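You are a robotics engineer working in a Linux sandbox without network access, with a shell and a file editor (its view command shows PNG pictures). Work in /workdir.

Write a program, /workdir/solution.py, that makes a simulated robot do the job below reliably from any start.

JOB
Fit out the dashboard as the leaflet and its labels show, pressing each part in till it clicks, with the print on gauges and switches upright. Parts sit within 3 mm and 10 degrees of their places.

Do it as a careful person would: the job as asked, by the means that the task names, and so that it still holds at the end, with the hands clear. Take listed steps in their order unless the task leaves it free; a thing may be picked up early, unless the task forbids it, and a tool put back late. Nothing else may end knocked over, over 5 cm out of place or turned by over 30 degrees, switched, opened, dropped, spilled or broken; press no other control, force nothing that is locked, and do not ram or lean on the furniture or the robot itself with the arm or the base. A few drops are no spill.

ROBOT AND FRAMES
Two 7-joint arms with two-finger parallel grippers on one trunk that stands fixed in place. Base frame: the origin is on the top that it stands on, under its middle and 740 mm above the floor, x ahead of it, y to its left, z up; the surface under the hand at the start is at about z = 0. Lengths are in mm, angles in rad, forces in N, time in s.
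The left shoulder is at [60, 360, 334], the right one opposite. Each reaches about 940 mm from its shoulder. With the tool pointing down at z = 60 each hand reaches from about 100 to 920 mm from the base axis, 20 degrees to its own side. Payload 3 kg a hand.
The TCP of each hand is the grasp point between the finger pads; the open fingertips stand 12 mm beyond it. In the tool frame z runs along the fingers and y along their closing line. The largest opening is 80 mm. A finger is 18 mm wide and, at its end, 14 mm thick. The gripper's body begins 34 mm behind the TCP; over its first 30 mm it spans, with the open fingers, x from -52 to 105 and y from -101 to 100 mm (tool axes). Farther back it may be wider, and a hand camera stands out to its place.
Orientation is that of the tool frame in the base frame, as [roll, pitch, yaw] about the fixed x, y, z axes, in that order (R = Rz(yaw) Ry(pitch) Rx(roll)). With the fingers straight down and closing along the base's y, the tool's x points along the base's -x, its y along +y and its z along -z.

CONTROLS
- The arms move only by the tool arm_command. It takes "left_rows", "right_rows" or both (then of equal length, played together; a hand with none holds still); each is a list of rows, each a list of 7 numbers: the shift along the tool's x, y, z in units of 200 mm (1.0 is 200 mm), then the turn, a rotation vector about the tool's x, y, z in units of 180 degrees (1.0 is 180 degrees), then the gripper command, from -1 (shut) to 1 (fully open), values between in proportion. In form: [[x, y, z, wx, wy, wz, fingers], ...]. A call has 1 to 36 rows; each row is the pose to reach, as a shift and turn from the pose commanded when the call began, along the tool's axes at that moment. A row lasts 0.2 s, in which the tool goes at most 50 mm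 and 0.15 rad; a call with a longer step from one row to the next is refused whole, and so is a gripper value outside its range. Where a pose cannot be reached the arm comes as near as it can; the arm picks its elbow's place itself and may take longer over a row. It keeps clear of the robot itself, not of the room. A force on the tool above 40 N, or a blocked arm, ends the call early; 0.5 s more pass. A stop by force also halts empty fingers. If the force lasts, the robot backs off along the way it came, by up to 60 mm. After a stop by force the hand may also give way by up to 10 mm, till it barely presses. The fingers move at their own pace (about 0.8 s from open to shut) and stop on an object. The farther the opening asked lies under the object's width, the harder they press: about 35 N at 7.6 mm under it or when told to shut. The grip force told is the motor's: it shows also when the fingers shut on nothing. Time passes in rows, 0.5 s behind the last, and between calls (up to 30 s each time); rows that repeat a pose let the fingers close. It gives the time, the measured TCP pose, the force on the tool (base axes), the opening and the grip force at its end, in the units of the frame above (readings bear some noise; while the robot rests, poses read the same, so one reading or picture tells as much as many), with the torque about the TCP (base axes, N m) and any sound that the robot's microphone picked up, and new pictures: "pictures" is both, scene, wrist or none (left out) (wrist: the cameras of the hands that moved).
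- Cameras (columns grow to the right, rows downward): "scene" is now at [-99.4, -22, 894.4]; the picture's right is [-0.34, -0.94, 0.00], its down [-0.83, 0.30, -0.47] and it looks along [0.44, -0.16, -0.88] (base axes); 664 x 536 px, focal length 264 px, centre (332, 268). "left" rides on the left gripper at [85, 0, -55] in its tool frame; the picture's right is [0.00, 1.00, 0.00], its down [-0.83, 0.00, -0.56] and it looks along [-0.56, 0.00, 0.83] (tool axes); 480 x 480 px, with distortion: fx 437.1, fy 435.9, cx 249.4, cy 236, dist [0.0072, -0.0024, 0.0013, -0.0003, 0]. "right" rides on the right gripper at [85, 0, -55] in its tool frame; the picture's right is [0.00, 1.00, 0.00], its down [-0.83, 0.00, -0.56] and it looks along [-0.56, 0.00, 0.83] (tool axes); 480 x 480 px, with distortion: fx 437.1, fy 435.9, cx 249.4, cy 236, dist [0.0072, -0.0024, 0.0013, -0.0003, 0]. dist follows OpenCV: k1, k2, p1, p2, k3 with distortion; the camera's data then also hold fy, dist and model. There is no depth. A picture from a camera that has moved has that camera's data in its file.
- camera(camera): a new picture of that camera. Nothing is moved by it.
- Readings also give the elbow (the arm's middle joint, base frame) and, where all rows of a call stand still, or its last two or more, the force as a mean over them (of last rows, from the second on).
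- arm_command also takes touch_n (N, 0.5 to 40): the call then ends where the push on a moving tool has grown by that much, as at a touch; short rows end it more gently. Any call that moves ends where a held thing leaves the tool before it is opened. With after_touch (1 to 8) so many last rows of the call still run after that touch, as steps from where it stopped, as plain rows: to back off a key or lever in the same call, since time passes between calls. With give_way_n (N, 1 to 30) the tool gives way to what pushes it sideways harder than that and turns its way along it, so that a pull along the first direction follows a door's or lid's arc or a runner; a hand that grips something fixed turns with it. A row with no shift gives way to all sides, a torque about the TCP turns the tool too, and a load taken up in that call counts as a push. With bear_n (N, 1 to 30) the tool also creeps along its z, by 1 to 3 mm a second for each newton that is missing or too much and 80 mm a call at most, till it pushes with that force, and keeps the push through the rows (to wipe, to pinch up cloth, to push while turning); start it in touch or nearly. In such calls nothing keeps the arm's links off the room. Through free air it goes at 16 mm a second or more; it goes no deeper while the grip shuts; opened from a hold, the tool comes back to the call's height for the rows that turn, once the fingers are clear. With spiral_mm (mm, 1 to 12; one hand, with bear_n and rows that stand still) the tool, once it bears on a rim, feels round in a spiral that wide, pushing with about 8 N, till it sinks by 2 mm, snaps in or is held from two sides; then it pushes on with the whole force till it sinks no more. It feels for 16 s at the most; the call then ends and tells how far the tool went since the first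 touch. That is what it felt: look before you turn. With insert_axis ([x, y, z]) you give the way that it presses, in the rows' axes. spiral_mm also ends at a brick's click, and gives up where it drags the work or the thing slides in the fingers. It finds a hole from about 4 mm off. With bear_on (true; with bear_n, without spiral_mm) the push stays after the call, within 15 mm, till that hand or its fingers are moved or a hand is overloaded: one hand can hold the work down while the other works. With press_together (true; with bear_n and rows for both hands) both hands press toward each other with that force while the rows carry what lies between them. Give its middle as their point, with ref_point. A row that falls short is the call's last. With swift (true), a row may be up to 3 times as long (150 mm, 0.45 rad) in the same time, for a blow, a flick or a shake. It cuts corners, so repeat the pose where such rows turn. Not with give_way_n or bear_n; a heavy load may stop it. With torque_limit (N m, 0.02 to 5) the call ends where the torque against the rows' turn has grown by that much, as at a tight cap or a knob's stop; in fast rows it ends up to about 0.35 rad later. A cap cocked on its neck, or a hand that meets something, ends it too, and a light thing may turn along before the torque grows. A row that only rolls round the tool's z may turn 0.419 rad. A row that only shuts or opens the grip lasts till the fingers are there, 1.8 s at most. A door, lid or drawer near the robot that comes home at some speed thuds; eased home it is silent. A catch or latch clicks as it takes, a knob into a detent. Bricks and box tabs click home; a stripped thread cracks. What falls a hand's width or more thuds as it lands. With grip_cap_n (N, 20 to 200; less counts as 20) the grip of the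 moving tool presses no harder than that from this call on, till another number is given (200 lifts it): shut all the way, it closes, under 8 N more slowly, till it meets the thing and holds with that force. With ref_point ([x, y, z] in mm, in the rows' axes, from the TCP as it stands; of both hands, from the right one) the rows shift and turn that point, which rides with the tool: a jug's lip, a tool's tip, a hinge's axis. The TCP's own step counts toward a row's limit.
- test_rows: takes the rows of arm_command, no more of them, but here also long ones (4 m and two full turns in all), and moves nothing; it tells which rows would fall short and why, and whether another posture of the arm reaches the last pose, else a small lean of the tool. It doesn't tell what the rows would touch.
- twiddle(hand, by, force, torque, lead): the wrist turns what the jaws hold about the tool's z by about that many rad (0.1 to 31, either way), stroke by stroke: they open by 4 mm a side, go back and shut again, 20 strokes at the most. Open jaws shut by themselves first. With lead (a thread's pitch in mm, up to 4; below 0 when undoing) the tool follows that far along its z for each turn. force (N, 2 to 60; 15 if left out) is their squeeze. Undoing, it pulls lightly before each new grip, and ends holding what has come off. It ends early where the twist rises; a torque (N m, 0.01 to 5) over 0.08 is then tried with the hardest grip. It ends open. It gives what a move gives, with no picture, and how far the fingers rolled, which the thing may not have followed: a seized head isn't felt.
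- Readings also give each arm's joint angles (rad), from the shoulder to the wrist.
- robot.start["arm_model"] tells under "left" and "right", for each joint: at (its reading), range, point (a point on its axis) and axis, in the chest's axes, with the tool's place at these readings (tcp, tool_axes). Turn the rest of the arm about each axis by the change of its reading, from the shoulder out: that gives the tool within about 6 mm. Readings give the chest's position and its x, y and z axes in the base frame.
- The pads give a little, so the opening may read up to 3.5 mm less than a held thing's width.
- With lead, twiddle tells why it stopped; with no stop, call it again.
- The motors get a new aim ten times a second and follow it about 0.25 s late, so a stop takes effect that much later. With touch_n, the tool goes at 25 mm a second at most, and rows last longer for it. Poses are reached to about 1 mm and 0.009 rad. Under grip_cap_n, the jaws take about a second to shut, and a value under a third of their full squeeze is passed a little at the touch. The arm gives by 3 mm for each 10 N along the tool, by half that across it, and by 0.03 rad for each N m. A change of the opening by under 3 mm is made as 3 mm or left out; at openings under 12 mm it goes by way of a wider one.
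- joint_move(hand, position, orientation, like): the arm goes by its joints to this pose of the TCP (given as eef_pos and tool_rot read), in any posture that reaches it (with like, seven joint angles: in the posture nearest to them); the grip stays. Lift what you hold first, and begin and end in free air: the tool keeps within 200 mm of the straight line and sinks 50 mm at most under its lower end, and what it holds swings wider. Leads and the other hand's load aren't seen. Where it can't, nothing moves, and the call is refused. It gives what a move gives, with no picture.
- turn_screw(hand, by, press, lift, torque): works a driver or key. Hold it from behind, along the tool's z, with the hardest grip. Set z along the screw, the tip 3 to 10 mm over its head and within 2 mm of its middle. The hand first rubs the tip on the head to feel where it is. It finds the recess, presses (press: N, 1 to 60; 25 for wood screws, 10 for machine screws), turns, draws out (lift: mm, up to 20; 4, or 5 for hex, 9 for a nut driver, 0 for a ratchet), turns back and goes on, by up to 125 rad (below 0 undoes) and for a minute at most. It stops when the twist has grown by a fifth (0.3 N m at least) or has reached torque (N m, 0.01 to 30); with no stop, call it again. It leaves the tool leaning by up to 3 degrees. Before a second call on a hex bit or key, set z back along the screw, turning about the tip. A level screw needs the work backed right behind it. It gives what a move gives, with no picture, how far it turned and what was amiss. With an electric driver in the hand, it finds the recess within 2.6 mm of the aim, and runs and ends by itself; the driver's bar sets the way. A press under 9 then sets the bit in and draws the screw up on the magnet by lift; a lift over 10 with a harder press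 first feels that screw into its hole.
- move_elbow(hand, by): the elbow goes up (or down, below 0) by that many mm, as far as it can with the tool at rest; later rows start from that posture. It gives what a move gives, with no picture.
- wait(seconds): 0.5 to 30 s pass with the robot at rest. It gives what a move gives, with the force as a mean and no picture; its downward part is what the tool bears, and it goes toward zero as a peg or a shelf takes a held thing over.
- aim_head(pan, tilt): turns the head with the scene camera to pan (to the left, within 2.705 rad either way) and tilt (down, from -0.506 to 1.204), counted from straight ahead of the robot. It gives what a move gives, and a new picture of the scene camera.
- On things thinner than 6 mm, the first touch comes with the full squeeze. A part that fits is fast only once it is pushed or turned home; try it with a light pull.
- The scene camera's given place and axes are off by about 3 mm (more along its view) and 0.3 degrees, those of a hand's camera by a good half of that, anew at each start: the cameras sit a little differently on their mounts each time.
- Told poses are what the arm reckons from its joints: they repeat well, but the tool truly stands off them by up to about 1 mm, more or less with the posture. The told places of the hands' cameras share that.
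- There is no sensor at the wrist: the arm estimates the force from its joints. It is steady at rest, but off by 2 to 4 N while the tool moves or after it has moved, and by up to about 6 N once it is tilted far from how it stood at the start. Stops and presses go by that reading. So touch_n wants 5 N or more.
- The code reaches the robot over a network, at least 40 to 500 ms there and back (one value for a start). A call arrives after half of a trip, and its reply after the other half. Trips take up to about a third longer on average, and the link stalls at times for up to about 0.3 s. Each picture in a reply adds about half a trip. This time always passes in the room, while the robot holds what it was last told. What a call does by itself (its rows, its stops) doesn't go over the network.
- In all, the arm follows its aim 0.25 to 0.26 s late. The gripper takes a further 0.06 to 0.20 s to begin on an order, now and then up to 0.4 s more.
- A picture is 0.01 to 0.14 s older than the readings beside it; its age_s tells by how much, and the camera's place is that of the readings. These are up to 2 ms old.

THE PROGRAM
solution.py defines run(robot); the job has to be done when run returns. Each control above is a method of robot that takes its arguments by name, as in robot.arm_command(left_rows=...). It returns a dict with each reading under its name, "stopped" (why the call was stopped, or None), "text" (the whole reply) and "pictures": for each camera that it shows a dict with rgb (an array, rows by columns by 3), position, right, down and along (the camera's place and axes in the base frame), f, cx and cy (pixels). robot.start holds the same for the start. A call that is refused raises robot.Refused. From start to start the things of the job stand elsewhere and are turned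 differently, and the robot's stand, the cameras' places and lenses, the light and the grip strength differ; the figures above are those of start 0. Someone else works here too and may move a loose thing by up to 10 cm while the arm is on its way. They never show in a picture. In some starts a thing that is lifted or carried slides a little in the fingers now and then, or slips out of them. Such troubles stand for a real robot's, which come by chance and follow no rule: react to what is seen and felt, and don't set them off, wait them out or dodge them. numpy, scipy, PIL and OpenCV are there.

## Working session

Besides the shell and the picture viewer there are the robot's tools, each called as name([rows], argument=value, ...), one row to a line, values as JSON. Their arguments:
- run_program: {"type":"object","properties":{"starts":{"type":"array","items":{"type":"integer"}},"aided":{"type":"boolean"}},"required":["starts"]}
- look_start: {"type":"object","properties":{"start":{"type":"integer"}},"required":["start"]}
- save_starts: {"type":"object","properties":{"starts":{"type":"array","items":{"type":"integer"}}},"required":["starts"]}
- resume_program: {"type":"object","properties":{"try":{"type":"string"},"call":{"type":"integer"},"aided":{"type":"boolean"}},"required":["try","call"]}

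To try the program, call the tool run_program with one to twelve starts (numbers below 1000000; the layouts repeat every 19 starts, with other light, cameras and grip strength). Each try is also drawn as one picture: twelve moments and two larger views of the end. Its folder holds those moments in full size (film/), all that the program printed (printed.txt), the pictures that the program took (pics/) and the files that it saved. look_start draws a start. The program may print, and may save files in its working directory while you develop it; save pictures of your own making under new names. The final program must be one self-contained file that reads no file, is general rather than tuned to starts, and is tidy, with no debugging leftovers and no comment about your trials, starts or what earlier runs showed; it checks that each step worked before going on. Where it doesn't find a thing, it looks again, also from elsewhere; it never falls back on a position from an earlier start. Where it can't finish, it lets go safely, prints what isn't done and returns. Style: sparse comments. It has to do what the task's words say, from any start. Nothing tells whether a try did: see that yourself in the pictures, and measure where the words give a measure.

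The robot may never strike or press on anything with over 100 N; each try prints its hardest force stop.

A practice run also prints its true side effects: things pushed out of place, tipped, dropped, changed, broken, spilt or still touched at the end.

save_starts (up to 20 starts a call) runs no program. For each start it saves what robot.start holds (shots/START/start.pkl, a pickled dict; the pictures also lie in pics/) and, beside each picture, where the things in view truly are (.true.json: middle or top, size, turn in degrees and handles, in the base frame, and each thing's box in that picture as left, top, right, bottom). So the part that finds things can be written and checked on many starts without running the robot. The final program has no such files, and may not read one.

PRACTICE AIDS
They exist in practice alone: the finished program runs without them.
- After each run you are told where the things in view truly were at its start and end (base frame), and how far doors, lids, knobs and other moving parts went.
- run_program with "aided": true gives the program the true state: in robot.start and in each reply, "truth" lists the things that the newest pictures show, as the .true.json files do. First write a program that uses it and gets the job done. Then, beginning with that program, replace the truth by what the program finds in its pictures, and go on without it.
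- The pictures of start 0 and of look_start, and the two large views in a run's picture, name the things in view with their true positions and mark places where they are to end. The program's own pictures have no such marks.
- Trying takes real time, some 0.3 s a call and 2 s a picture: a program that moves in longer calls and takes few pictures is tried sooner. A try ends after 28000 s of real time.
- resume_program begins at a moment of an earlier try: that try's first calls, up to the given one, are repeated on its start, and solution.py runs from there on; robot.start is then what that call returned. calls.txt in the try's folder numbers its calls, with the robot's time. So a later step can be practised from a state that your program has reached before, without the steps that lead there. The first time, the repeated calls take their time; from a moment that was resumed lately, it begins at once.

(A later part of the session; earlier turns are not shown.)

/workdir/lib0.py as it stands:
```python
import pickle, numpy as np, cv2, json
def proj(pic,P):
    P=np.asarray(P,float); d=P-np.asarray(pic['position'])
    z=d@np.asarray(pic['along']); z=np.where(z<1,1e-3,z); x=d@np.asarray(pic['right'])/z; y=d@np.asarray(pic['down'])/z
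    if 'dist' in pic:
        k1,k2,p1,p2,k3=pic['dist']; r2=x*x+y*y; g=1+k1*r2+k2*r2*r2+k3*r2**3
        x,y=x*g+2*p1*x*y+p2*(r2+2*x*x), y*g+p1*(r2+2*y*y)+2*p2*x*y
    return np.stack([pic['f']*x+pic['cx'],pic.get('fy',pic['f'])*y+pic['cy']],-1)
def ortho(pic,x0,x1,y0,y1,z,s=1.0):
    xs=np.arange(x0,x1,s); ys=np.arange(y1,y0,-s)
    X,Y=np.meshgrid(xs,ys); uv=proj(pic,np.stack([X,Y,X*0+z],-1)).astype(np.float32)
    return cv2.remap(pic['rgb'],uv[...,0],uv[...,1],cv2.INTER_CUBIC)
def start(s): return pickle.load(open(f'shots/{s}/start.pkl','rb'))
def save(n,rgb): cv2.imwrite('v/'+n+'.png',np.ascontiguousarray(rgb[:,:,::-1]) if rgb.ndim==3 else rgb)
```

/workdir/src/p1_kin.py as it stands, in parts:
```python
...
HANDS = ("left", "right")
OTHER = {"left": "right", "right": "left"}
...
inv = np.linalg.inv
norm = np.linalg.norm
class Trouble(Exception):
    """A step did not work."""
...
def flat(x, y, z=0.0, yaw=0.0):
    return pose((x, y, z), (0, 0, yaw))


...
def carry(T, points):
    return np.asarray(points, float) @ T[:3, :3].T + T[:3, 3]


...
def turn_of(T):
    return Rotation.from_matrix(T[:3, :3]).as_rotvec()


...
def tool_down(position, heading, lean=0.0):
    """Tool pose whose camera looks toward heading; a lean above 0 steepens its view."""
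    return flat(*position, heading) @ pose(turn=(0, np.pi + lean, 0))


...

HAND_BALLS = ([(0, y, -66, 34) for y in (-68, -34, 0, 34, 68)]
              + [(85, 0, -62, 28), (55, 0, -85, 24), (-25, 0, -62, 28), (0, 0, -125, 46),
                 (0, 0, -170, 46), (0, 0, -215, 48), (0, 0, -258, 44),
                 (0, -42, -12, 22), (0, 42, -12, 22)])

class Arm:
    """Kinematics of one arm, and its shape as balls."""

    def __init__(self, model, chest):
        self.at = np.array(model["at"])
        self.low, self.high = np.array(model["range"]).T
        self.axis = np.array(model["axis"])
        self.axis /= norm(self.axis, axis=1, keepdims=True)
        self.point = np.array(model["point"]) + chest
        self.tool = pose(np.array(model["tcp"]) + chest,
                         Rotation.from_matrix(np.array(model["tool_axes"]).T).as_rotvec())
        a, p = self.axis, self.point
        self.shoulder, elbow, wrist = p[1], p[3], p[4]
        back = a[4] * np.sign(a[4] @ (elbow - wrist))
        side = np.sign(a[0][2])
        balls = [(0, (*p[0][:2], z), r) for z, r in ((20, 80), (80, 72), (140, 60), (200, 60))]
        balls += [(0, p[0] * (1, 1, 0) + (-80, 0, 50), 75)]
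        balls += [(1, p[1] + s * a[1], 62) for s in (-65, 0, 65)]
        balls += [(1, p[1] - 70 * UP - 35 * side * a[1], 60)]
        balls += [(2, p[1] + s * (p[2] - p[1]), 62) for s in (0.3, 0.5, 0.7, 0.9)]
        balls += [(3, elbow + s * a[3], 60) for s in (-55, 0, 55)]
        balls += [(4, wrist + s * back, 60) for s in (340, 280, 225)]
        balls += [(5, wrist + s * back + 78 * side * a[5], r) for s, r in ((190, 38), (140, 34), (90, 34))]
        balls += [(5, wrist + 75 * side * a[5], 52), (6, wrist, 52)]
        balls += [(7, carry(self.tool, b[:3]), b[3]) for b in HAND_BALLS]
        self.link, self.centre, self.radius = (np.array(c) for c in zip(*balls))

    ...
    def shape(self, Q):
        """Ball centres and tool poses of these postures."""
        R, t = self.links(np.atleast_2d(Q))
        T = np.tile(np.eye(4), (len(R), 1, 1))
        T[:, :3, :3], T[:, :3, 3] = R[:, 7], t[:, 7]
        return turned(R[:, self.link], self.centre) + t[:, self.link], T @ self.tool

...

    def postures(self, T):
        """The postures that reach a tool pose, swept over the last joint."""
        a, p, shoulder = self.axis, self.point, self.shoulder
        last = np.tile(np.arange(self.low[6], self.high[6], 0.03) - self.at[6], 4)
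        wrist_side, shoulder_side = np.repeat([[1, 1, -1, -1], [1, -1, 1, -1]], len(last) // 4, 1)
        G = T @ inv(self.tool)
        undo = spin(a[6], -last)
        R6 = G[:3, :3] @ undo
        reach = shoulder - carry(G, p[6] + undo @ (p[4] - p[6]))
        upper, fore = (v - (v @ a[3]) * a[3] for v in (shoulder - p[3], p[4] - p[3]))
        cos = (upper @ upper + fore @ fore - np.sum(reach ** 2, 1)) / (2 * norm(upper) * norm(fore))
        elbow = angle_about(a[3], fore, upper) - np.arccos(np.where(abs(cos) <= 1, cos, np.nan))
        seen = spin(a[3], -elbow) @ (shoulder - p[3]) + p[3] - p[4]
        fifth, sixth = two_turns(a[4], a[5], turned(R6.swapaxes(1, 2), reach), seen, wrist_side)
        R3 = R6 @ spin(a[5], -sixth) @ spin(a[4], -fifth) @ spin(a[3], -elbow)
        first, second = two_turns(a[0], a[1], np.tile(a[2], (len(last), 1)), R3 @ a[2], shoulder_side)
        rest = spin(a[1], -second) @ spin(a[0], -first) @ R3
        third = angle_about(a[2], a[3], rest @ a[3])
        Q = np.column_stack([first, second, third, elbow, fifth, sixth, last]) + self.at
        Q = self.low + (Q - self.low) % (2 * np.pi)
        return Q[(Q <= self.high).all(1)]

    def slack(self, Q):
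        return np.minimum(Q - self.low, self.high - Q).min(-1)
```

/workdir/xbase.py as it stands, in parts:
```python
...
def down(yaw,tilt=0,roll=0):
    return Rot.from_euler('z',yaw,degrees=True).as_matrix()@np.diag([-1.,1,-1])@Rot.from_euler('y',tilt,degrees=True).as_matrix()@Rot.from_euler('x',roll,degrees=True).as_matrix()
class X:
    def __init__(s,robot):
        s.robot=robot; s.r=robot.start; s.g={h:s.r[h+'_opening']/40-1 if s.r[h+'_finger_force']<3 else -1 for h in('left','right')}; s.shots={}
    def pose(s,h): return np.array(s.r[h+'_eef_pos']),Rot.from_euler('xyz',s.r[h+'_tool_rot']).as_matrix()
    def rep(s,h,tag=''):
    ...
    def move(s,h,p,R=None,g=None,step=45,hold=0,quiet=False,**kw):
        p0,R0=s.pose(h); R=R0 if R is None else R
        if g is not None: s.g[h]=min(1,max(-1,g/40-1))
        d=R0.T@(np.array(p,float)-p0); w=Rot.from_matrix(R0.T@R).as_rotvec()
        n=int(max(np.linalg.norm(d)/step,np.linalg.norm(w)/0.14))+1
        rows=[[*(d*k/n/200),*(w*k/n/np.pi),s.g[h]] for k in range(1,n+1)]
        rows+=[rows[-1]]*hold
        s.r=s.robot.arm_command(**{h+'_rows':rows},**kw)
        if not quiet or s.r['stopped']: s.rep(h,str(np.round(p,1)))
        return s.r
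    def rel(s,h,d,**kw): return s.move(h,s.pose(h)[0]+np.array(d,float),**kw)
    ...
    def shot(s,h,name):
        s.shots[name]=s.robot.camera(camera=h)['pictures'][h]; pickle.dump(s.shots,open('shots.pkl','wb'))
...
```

View /workdir/v/a.png

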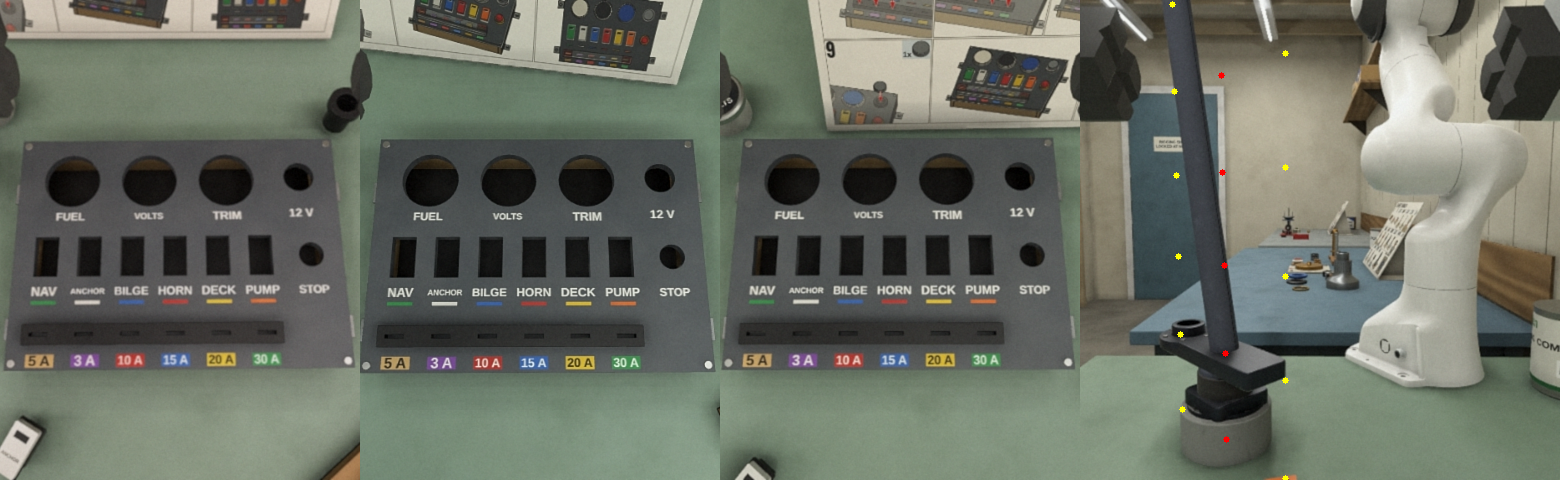

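```bash
cd /workdir; python3 - <<'E'
s=open('src/p1_kin.py').read()
s=s.replace('''class Arm:''','''MAST_BALLS = np.array([(0, 0, 22, 54), (0, 0, 65, 42)] + [(x, 0, 95, 31) for x in (-95, -50, 0, 48)]
                      + [(18 - 0.19 * z, 0, z, 27) for z in range(130, 900, 45)], float)


def gaps(centres, radii, balls):
    """Least distance from each set of balls to other balls."""
    square = (np.sum(centres ** 2, -1)[..., None] + np.sum(balls[..., None, :, :3] ** 2, -1)
              - 2 * centres @ balls[..., :3].swapaxes(-1, -2))
    return (np.sqrt(abs(square)) - radii[:, None] - balls[..., None, :, 3]).min((-1, -2))


class Arm:''')
s=s.replace('''    def postures(self, T):''','''    def own_gap(self, centres):
        """Least distance of the arm from itself and from the camera mast."""
        balls = np.concatenate([centres, np.broadcast_to(self.radius[:, None], (*centres.shape[:2], 1))], 2)
        link, radius = self.link, self.radius
        palm = np.flatnonzero(link == 7)[:8]
        pairs = ((link >= 5, link <= 1), (link == 7, link == 2), (palm, (link == 4) | (link == 5)))
        found = [gaps(centres[:, a], radius[a], balls[:, b]) for a, b in pairs]
        return np.min(found + [gaps(centres[:, link > 1], radius[link > 1], MAST_BALLS)], 0)

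    def postures(self, T):''')
open('src/p1_kin.py','w').write(s)
E
cat > t2.py <<'E'
exec(open('src/p1_kin.py').read())
import lib0,pickle,time
d=lib0.start(0)
A=Arm(d['arm_model']['right'],np.array(d['chest position']))
o=pickle.load(open('runs/009_start0/out.pkl','rb')); out={}
for k,t in o.items():
    c='Y' if 'every row' in t else '.' if 'no clear posture' in t else 'p'
    Q=A.postures(tool_down((k[2],k[3],36),np.radians(k[4]),np.radians(k[5]))); Q=Q[A.slack(Q)>0.01]
    g=A.own_gap(A.shape(Q)[0]).max() if len(Q) else -99
    out.setdefault((k[1],c),[]).append(int(g))
for k in sorted(out): print(k,sorted(out[k]) if len(out[k])<60 else sorted(out[k])[-70:])
E
python3 t2.py
```

```text
('fu', '.') [-53, -49, -49, -48, -48, -48, -48, -48, -48, -48, -47, -46, -44, -44, -42, -42, -40, -40, -40, -37, -37, -37, -24, -24]
('fu', 'Y') [-40, -29, -24, -21, -16, -16, -14, -14, -14, -12, -12, -4, -3, -2, -2, -1, 0, 5, 11, 23]
('fu', 'p') [-44, -40, -29, -28, -18, -18, -17, -14, -13, 7]
('ro', '.') [6, 6, 6, 9, 9, 10, 10, 10, 10, 10, 11, 11, 11, 11, 12, 13, 13, 13, 13, 13, 14, 14, 16, 17, 17, 17, 17, 17, 17, 18, 18, 18, 18, 18, 19, 19, 19, 19, 20, 20, 20, 20, 21, 21, 21, 21, 21, 22, 22, 22, 22, 23, 24, 24, 24, 24, 25, 25, 26, 27, 27, 29, 29, 32, 32, 32, 32, 32, 33, 33]
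('ro', 'Y') [28, 39, 49, 50, 53, 63, 66, 67, 67, 69, 69, 75, 76, 76]
('ro', 'p') [7, 10, 10, 11, 11, 16, 23, 23, 25, 25, 26, 26, 26, 27, 31, 31, 33, 34, 34, 34, 35, 35, 35, 36, 36, 37, 37, 38, 38, 38, 39, 40, 40, 40, 42, 43, 43, 43, 44, 44, 44, 44, 45, 45, 50, 50, 50, 50, 54, 54, 60, 60, 69, 75]
```

```bash
cd /workdir; cat > e.py <<'E'
def run(robot):
    x=X(robot); h='right'
    x.rel('left',[0,0,120],quiet=True); x.move('left',[250,170,420],down(0),quiet=True)
    x.move('left',[250,100,300],down(-80,-50),quiet=True)
    for k,yaw in enumerate((10,100,-80)):
        x.move(h,[320,-280,200],down(yaw),g=40,quiet=True); x.shot('left','h%d'%k); x.shots['h%d'%k]['T']=x.pose(h)
    pickle.dump(x.shots,open('shots.pkl','wb'))
E
cat xbase.py e.py > solution.py
```

```text
(no output)
```

run_program(starts=[7], aided=true)

```text
start 7: the program ran to its end; ended at 20 s after 9 calls; force stops 0; side effects: pressed on shed walls with the arm or base; picture: runs/012_start7/film.png
truly, at the start (base frame, mm): fuel gauge middle [133.0, 31.0, 20.0], turned -26.0 degrees; volt gauge middle [331.0, -68.0, 20.0], turned -49.0 degrees; trim gauge middle [287.0, 12.0, 20.0], turned -25.0 degrees; rocker switch middle [273.0, -140.0, 18.0], turned -45.0 degrees; blade fuse middle [542.0, -575.0, 19.0], turned -24.0 degrees; rocker switch middle [175.0, -263.0, 18.0], turned -56.0 degrees; blade fuse middle [641.0, -618.0, 19.0], turned -24.0 degrees; rocker switch middle [223.0, -87.0, 18.0], turned -40.0 degrees; blade fuse middle [476.0, -546.0, 19.0], turned -24.0 degrees; rocker switch middle [235.0, -200.0, 18.0], turned -21.0 degrees; blade fuse middle [608.0, -604.0, 19.0], turned -24.0 degrees; rocker switch middle [209.0, -32.0, 18.0], turned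 -55.0 degrees; blade fuse middle [509.0, -561.0, 19.0], turned -24.0 degrees; rocker switch middle [150.0, -137.0, 18.0], turned -64.0 degrees; blade fuse middle [575.0, -589.0, 19.0], turned -24.0 degrees; fuse cover middle [696.0, -567.0, 13.0], turned -47.0 degrees
truly, at the end (base frame, mm): fuel gauge middle [133.0, 31.0, 20.0], turned -26.0 degrees; volt gauge middle [331.0, -68.0, 20.0], turned -49.0 degrees; trim gauge middle [287.0, 12.0, 20.0], turned -25.0 degrees; rocker switch middle [273.0, -140.0, 18.0], turned -45.0 degrees; blade fuse middle [542.0, -575.0, 19.0], turned -24.0 degrees; rocker switch middle [175.0, -263.0, 18.0], turned -56.0 degrees; blade fuse middle [641.0, -618.0, 19.0], turned -24.0 degrees; rocker switch middle [223.0, -87.0, 18.0], turned -40.0 degrees; blade fuse middle [476.0, -546.0, 19.0], turned -24.0 degrees; rocker switch middle [235.0, -200.0, 18.0], turned -21.0 degrees; blade fuse middle [608.0, -604.0, 19.0], turned -24.0 degrees; rocker switch middle [209.0, -32.0, 18.0], turned -55.0 degrees; blade fuse middle [509.0, -561.0, 19.0], turned -24.0 degrees; rocker switch middle [150.0, -137.0, 18.0], turned -64.0 degrees; blade fuse middle [575.0, -589.0, 19.0], turned -24.0 degrees; fuse cover middle [696.0, -567.0, 13.0], turned -47.0 degrees
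8.5 l [250 100 300] [251.5, 137.1, 353.8] [-2.974, 0.462, 2.466] F [-1.3, -0.3, 0.9] o 80.0 0.0 the left forearm leant on something, up to 238 N hardest press of base, trunk or arm so far: 238 N stopped in row 7 (left hand): the arm was blocked (forearm on something outside)
11.5 r [ 320 -280  200] [320.2, -281.4, 199.7] [-3.138, 0.0, -2.967] F [-0.3, 0.1, -0.9] o 40.0 0.1 the left forearm leant on something, up to 43 N hardest press of base, trunk or arm so far: 238 N stopped in row 7 (left hand): the arm was blocked (forearm on something outside)
```

```bash
cd /workdir; cat > t2.py <<'E'
exec(open('src/p1_kin.py').read())
import lib0,pickle,glob
S=pickle.load(open(sorted(glob.glob('runs/*_start7/shots.pkl'))[-1],'rb')); ims=[]
for k in range(3):
    pic=S['h%d'%k]; p,R=pic['T']
    ax=0 if k==0 else 1
    a,z=np.meshgrid(np.arange(-150,150,0.6),np.arange(-310,30,0.6)); P=np.zeros(a.shape+(3,)); P[...,ax]=a; P[...,2]=z
    uv=lib0.proj(pic,P@R.T+p).astype(np.float32); im=cv2.remap(pic['rgb'],uv[...,0],uv[...,1],cv2.INTER_CUBIC)
    for b in HAND_BALLS: cv2.circle(im,(int((b[ax]+150)/.6),int((b[2]+310)/.6)),int(b[3]/.6),(255,0,0),1)
    for t in range(-150,150,50): cv2.line(im,(int((t+150)/.6),550),(int((t+150)/.6),570),(255,255,0))
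    for t in range(-300,30,50): cv2.line(im,(0,int((t+310)/.6)),(15,int((t+310)/.6)),(255,255,0))
    ims.append(im)
lib0.save('a',np.hstack(ims))
E
python3 t2.py
```

```text
(no output)
```

View /workdir/v/a.png

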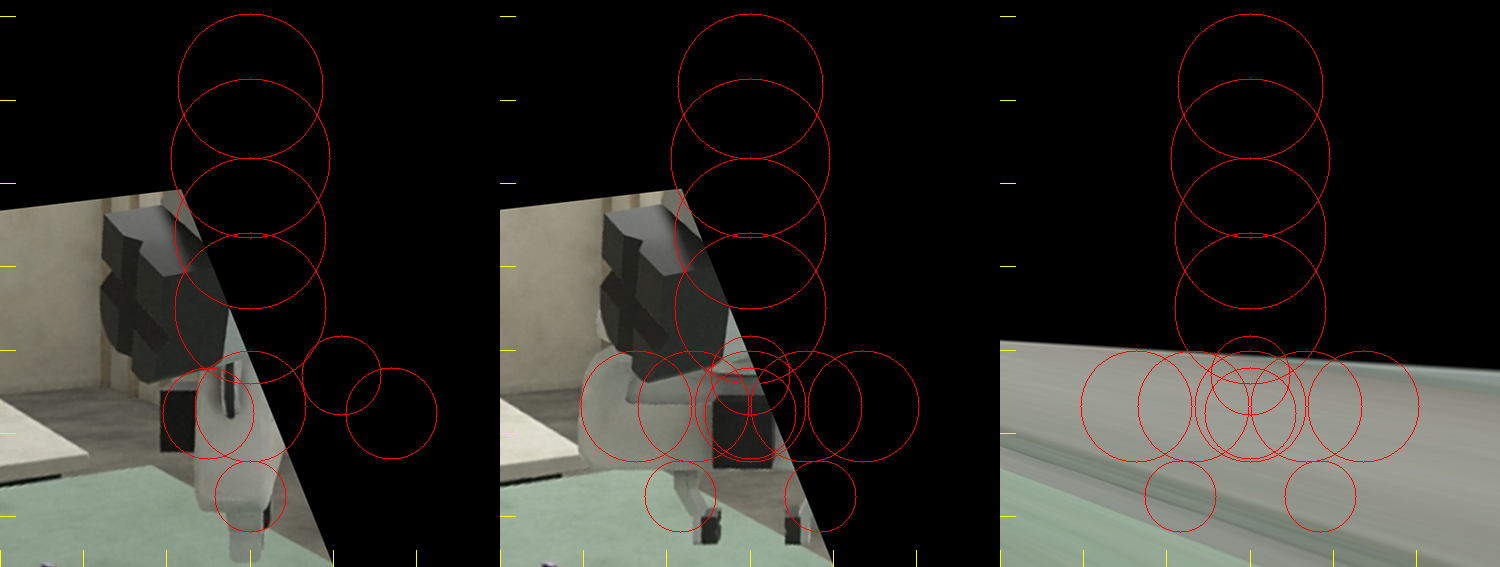

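```bash
cd /workdir; python3 - <<'E'
s=open('src/p1_kin.py').read()
a=s.index('HAND_BALLS ='); b=s.index('def gaps(')
s=s[:a]+'''PALM_BALLS = ([(0, y, -66, 33) for y in (-68, -34, 0, 34, 68)]
              + [(85, 0, -62, 28), (55, 0, -85, 24), (-33, 0, -58, 23)])
WRIST_BALLS = [(0, 0, -125, 45), (0, 0, -170, 45), (0, 0, -215, 48), (0, 0, -258, 44)]
MAST_BALLS = np.array([(0, 0, 20, 52), (0, 0, 62, 38)]
                      + [(x, y, 95, 14) for x in range(-100, 61, 20) for y in (-14, 14)]
                      + [(18 - 0.19 * z, 0, z, 36) for z in range(140, 900, 45)], float)


'''+s[b:]
s=s.replace("for b in HAND_BALLS]","for b in PALM_BALLS + WRIST_BALLS]")
a=s.index('    def own_gap('); b=s.index('    def postures(')
s=s[:a]+'''    def own_room(self, centres):
        """Room to spare between the arm and itself or the camera mast."""
        link, radius = self.link, self.radius
        balls = np.concatenate([centres, np.tile(radius[:, None], (len(centres), 1, 1))], 2)
        palm = np.flatnonzero(link == 7)[:len(PALM_BALLS)]
        pairs = ((link >= 5, link <= 1, 28), (link == 7, link == 2, 28), (palm, np.isin(link, (4, 5)), 5))
        found = [gaps(centres[:, a], radius[a], balls[:, b]) - margin for a, b, margin in pairs]
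        return np.min(found + [gaps(centres[:, link > 1], radius[link > 1], MAST_BALLS) - 3], 0)

'''+s[b:]
open('src/p1_kin.py','w').write(s)
E
cat > src/p2_body.py <<'E'


# ---------------------------------------------------------------- obstacles and motion

def box(T, size, centre=(0, 0, 0)):
    return inv(T @ pose(centre)), np.array(size) / 2


def box_gaps(centres, radii, boxes):
    """Least distance from each set of balls to the boxes."""
    least = np.full(centres.shape[:-2], np.inf)
    for back, half in boxes:
        d = abs(carry(back, centres)) - half
        d = norm(np.maximum(d, 0), axis=-1) + np.minimum(d.max(-1), 0)
        least = np.minimum(least, (d - radii).min(-1))
    return least


def finger_balls(opening):
    one = np.array([(x, 7, z, 7) for x in (-3, 3) for z in (5, -4)] + [(0, 12, -15, 10), (0, 17, -27, 11)], float)
    one[:, 1] += opening / 2
    return np.vstack([one, one * (1, -1, 1, 1)])


def tool_balls(opening):
    """The fingers and the underside of the hand, more finely than the arm's balls."""
    under = ([(x, y, -46, 12) for x in (-14, 14) for y in range(-90, 91, 20)]
             + [(x, y, -50, 12) for x in (-40, 76, 94) for y in (-10, 10)])
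    return np.vstack([finger_balls(opening), under])


class Body:
    """The robot: its readings, and moves that keep clear of the room."""

    def __init__(self, robot):
        self.robot = robot
        self.readings = dict(robot.start)
        chest = np.array(self.readings["chest position"])
        self.arm = {h: Arm(self.readings["arm_model"][h], chest) for h in HANDS}
        self.opening = {h: self.readings[h + "_opening"] for h in HANDS}
        self.load = {h: np.zeros((0, 4)) for h in HANDS}
        self.clicks = 0
        self.walls, self.tall, self.low = [], [], []
        self.random = np.random.default_rng(0)

    def call(self, name, **arguments):
        reply = getattr(self.robot, name)(**arguments)
        self.readings.update(reply)
        heard = " ".join(line for line in reply["text"].splitlines() if line.startswith("heard"))
        self.clicks += "snap" in heard or "click" in heard
        return reply.get("stopped") or ""

    def tool(self, hand):
        turn = Rotation.from_euler("xyz", self.readings[hand + "_tool_rot"]).as_rotvec()
        return pose(self.readings[hand + "_eef_pos"], turn)

    def joints(self, hand):
        return np.array(self.readings[hand + "_joint angles"])

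    def width(self, hand):
        return self.readings[hand + "_opening"]

    def balls(self, hand):
        return self.arm[hand].balls(self.joints(hand))

    def rows(self, hand, target, step):
        change = inv(self.tool(hand)) @ target
        shift, turn = change[:3, 3], turn_of(change)
        count = min(int(max(norm(shift) / step, norm(turn) / 0.1)) + 1, 33)
        fingers = float(np.clip(self.opening[hand] / 40 - 1, -1, 1))
        return [[*(shift * k / count / 200).tolist(), *(turn * k / count / np.pi).tolist(), fingers]
                for k in range(1, count + 1)]

    def slide(self, hand, target, step=25.0, **options):
        """A short straight move; gives why it stopped, if it did."""
        return self.call("arm_command", **{hand + "_rows": self.rows(hand, target, step)}, **options)

    def can_slide(self, hand, target):
        reply = self.robot.test_rows(**{hand + "_rows": self.rows(hand, target, 25.0)})
        return "fall short" not in reply["text"]

    def stay(self, hand, count=1, **options):
        rows = self.rows(hand, self.tool(hand), 1.0) * count
        return self.call("arm_command", **{hand + "_rows": rows}, **options)

    def grip(self, hand, opening):
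        self.opening[hand] = opening
        self.stay(hand, 2)

    def room(self, hand, Q, other, moving=False):
        """Room to spare at these postures; a moving arm keeps well above the low things too."""
        arm = self.arm[hand]
        centres, T = arm.shape(Q)
        free, radius = centres[:, arm.link > 1], arm.radius[arm.link > 1]
        found = [arm.own_room(centres), gaps(free, radius, other) - 30,
                 box_gaps(free, radius, self.walls) - 50, box_gaps(free, radius, self.tall) - 10 - 12 * moving,
                 (free[..., 2] - radius).min(1) - 8]
        if moving:
            tips = np.vstack([finger_balls(self.opening[hand])[[0, 6]] + (0, 0, 0, 8), self.load[hand]])
            free = np.concatenate([free, tips[:, :3] @ T[:, :3, :3].swapaxes(1, 2) + T[:, None, :3, 3]], 1)
            radius = np.concatenate([radius, tips[:, 3]])
            found += [box_gaps(free, radius, self.tall + self.low) - 15,
                      gaps(free, radius, np.vstack([other, MAST_BALLS])) - 5, -300 * T[:, 2, 2] - 60]
        return np.min(found, 0)

    def fixed_balls(self, hand):
        """What stays in place of an arm however it turns."""
        arm = self.arm[hand]
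        return np.vstack([self.balls(hand)[arm.link == 0], (*arm.shoulder, 62)])

    def reach(self, hand, poses):
        """Cost and postures of the best way to run through nearby tool poses; None if there is none."""
        arm, other = self.arm[hand], self.fixed_balls(OTHER[hand])
        ways, cost = None, 0
        for T in reversed(poses):
            Q = arm.postures(T)
            Q = Q[(arm.slack(Q) > 0.08) & (Q[:, 3] > 0.62)]
            if ways is not None and len(Q):
                step = norm(ways[0][:, None] - Q, axis=2)
                Q, cost = Q[step.argmin(1)], cost + np.where(step.min(1) < 0.9, 0, np.inf)
            if not len(Q):
                return None
            spare = self.room(hand, Q, other)
            strain = (0.5 * Q[:, 2] ** 2 + 0.5 * Q[:, 4] ** 2 + 2 * np.exp(-arm.slack(Q) / 0.15)
                      + 2 * np.exp((0.62 - Q[:, 3]) / 0.2) + 2 * np.exp(-abs(spare) / 12))
            cost = cost + np.where(spare > 0, strain / len(poses), np.inf)
            keep = np.isfinite(cost)
            if not keep.any():
                return None
            ways, cost = [W[keep] for W in [Q] + (ways or [])], cost[keep]
        best = cost.argmin()
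        return cost[best], np.array([W[best] for W in ways])

    def route(self, hand, goal):
        """Postures from here to the goal with free straight runs of the joints between them."""
        arm, start, other = self.arm[hand], self.joints(hand), self.balls(OTHER[hand])
        tight = np.minimum(self.room(hand, np.array([start, goal]), other, True) - 4, 0)

        def free(a, b):
            Q = np.linspace(a, b, int(norm(b - a) / 0.04) + 2)
            away = np.array([norm(Q - start, axis=1), norm(Q - goal, axis=1)])
            allowed = (tight[:, None] * np.clip(1.5 - away / 0.5, 0, 1)).min(0)
            return (self.room(hand, Q, other, True) >= allowed).all()

        if free(start, goal):
            return [goal]
        trees = [[[start]], [[goal]]]
        for attempt in range(1500):
            mine, theirs = trees[attempt % 2], trees[1 - attempt % 2]
            aim = start + self.random.random() * (goal - start) + self.random.normal(0, 0.25 + attempt / 600, 7)
            aim = np.clip(aim, arm.low + 0.08, arm.high - 0.08)
            near = min(mine, key=lambda way: norm(way[-1] - aim))
            aim = near[-1] + (aim - near[-1]) * min(1, 0.8 / norm(aim - near[-1]))
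            if not free(near[-1], aim):
                continue
            mine.append(near + [aim])
            facing = min(theirs, key=lambda way: norm(way[-1] - aim))
            if free(aim, facing[-1]):
                way = (mine[-1] + facing[::-1])[::-1 if attempt % 2 else 1]
                short = [0]
                while short[-1] < len(way) - 1:
                    here = short[-1]
                    short.append(next(k for k in range(len(way) - 1, here, -1)
                                      if k == here + 1 or free(way[here], way[k])))
                return [way[k] for k in short[1:]]
        raise Trouble(f"no free way for the {hand} arm")

    def swing(self, hand, goal):
        """Runs the joints to a posture, in pieces over which the tool goes nearly straight."""
        arm, start = self.arm[hand], self.joints(hand)
        T = arm.shape(np.linspace(start, goal, 11))[1]
        path = T[:, :3, 3]
        bow = norm(path - np.linspace(path[0], path[-1], 11), axis=1).max()
        if bow > 90 or path[:, 2].min() < min(path[0, 2], path[-1, 2]) - 25:
            self.swing(hand, (start + goal) / 2)
            return self.swing(hand, goal)
        turn = Rotation.from_matrix(T[-1, :3, :3]).as_euler("xyz")
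        try:
            stopped = self.call("joint_move", hand=hand, position=path[-1].tolist(),
                                orientation=turn.tolist(), like=goal.tolist())
        except self.robot.Refused as refusal:
            raise Trouble(f"the {hand} arm refused a move: {refusal}") from None
        if stopped:
            raise Trouble(f"the {hand} arm stopped: {stopped}")

    def travel(self, hand, goal):
        if norm(goal - self.joints(hand)) > 0.02:
            for q in self.route(hand, goal):
                self.swing(hand, q)

    def rests(self, hand):
        """Folded postures all round the arm's own foot."""
        found = []
        for heading, (far, high) in itertools.product(np.arange(-3, 3.01, 0.2), ((330, 330), (330, 480))):
            where = self.arm[hand].shoulder[:2] + far * np.array([np.cos(heading), np.sin(heading)])
            Q = self.arm[hand].postures(tool_down((*where, high), heading))
            if len(Q):
                found.append(Q[(Q[:, 2] ** 2 + Q[:, 4] ** 2).argmin()])
        Q = np.array(found)
        return Q[(abs(Q[:, [2, 4]]).max(1) < 0.3) & (self.arm[hand].slack(Q) > 0.08)]

    def make_way(self, hand, balls, margin=70.0):
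        """Folds an arm away from the given balls, unless it is as well where it is."""
        arm, here = self.arm[hand], self.joints(hand)
        Q = self.rests(hand)
        Q = np.vstack([here, Q[self.room(hand, Q, self.balls(OTHER[hand]), True) > 10]])
        centres = arm.shape(Q)[0][:, arm.link > 0]
        gap = (norm(centres[:, :, None] - balls[:, :3], axis=3) - arm.radius[arm.link > 0, None]).min(1) - balls[:, 3]
        cost = (np.maximum(margin - gap, 0) ** 2).sum(1) ** 0.5 + 3 * norm(Q - here, axis=1)
        cost[1:] += 5
        for k in cost.argsort()[:4]:
            try:
                return self.travel(hand, Q[k])
            except Trouble:
                continue

    def approach(self, hand, postures):
        """Clears the other arm from these postures and goes to the first of them."""
        arm = self.arm[hand]
        passing = np.vstack([postures, np.linspace(self.joints(hand), postures[0], 5)[1:-1]])
        balls = np.vstack([arm.balls(q)[arm.link > 1] for q in passing])
        if gaps(balls[:, :3], balls[:, 3], self.balls(OTHER[hand])) < 60:
            self.make_way(hand, self.balls(OTHER[hand]), 50)
            self.make_way(OTHER[hand], balls)
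        self.travel(hand, postures[0])
E
cat > t2.py <<'E'
exec(open('src/p1_kin.py').read()+open('src/p2_body.py').read())
import lib0,pickle,time,json
class R: start=lib0.start(0)
B=Body(R); P=flat(452,-301,0,-np.pi/4); B.walls=[box(P,(4000,200,3000),(0,570,0))]
print({h:len(B.rests(h)) for h in HANDS})
for s in range(19):
    if s==12: continue
    for a in json.load(open(f'shots/{s}/pics/000_scene.true.json'))['things']:
        x,y=a['centre'][:2]
        if a['name']=='rocker switch' and np.hypot(x-60,y+360)<185 or ('gauge' in a['name'] and np.hypot(x,y)<125):
            out=[]; t=time.time()
            for h in HANDS:
                best=[]
                for dy in (range(0,360,90) if 'ro' in a['name'] else range(0,360,30)):
                    for lean in (0,-15,15,-30,30,45):
                        T=tool_down((x,y,36),np.radians(a['yaw']+dy),np.radians(lean)); r=B.reach(h,[T@pose((0,0,-80)),T])
                        if r: best.append((round(float(r[0]),1),dy,lean))
                out.append((h[0],len(best),sorted(best)[:2]))
            print(s,a['name'][:2],x,y,out)
print(time.time()-t)
E
python3 t2.py
```

```text
{'left': 56, 'right': 56}
2 ro 205.0 -353.0 [('l', 2, [(0.8, 180, -30), (1.4, 180, -15)]), ('r', 1, [(1.1, 0, 45)])]
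2 ro 156.0 -239.0 [('l', 3, [(0.4, 270, -15), (0.7, 90, 45)]), ('r', 1, [(0.8, 90, 45)])]
3 ro 203.0 -348.0 [('l', 2, [(0.9, 180, -30), (1.5, 180, -15)]), ('r', 1, [(1.2, 0, 45)])]
3 ro 152.0 -225.0 [('l', 5, [(0.2, 270, -15), (0.7, 270, -30)]), ('r', 1, [(0.7, 90, 45)])]
4 ro 213.0 -355.0 [('l', 3, [(0.6, 270, -30), (0.7, 90, 45)]), ('r', 1, [(0.8, 90, 45)])]
6 ro 190.0 -255.0 [('l', 6, [(0.1, 270, -15), (0.4, 270, 0)]), ('r', 2, [(0.7, 90, 45), (1.7, 0, 45)])]
6 ro 109.0 -225.0 [('l', 3, [(0.8, 270, -30), (0.9, 270, -15)]), ('r', 1, [(1.1, 90, 45)])]
7 ro 175.0 -263.0 [('l', 3, [(0.5, 270, -15), (0.6, 270, -30)]), ('r', 1, [(0.9, 90, 45)])]
8 ro 116.0 -227.0 [('l', 3, [(0.8, 270, -30), (0.8, 270, -15)]), ('r', 1, [(1.1, 90, 45)])]
9 fu 115.0 10.0 [('l', 11, [(0.3, 0, 45), (0.5, 180, -30)]), ('r', 12, [(0.2, 90, 45), (0.4, 60, 45)])]
9 ro 102.0 -247.0 [('l', 0, []), ('r', 0, [])]
10 fu 109.0 1.0 [('l', 8, [(0.4, 330, 45), (0.5, 0, 45)]), ('r', 8, [(0.4, 90, 45), (0.5, 60, 45)])]
11 ro 229.0 -324.0 [('l', 5, [(0.2, 270, -15), (0.4, 90, 45)]), ('r', 2, [(0.6, 90, 45), (2.8, 90, 30)])]
13 ro 126.0 -256.0 [('l', 1, [(1.2, 270, -30)]), ('r', 0, [])]
14 ro 199.0 -281.0 [('l', 8, [(0.5, 0, 30), (0.5, 0, 45)]), ('r', 2, [(1.1, 0, 45), (1.1, 90, 45)])]
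14 ro 74.0 -179.0 [('l', 4, [(1.1, 270, 0), (1.2, 270, -15)]), ('r', 1, [(2.0, 90, 45)])]
15 ro 193.0 -291.0 [('l', 6, [(0.6, 270, -30), (0.9, 0, 30)]), ('r', 2, [(1.2, 90, 45), (1.9, 0, 45)])]
15 ro 111.0 -223.0 [('l', 3, [(0.7, 270, -30), (0.8, 90, 45)]), ('r', 1, [(1.3, 90, 45)])]
16 fu 120.0 24.0 [('l', 16, [(0.4, 60, 45), (0.6, 30, 45)]), ('r', 17, [(0.2, 150, 45), (0.3, 120, 45)])]
16 ro 224.0 -284.0 [('l', 5, [(0.1, 270, -15), (0.3, 270, 0)]), ('r', 2, [(0.5, 90, 45), (2.5, 90, 30)])]
16 ro 102.0 -221.0 [('l', 3, [(1.3, 0, -15), (2.8, 0, -30)]), ('r', 1, [(1.6, 180, 45)])]
17 fu 109.0 -19.0 [('l', 10, [(0.3, 0, 45), (0.5, 30, 45)]), ('r', 10, [(0.5, 90, 45), (0.7, 270, -30)])]
18 ro 201.0 -321.0 [('l', 3, [(0.6, 270, -30), (0.8, 90, 45)]), ('r', 2, [(1.3, 90, 45), (2.2, 0, 45)])]
0.11199021339416504
```

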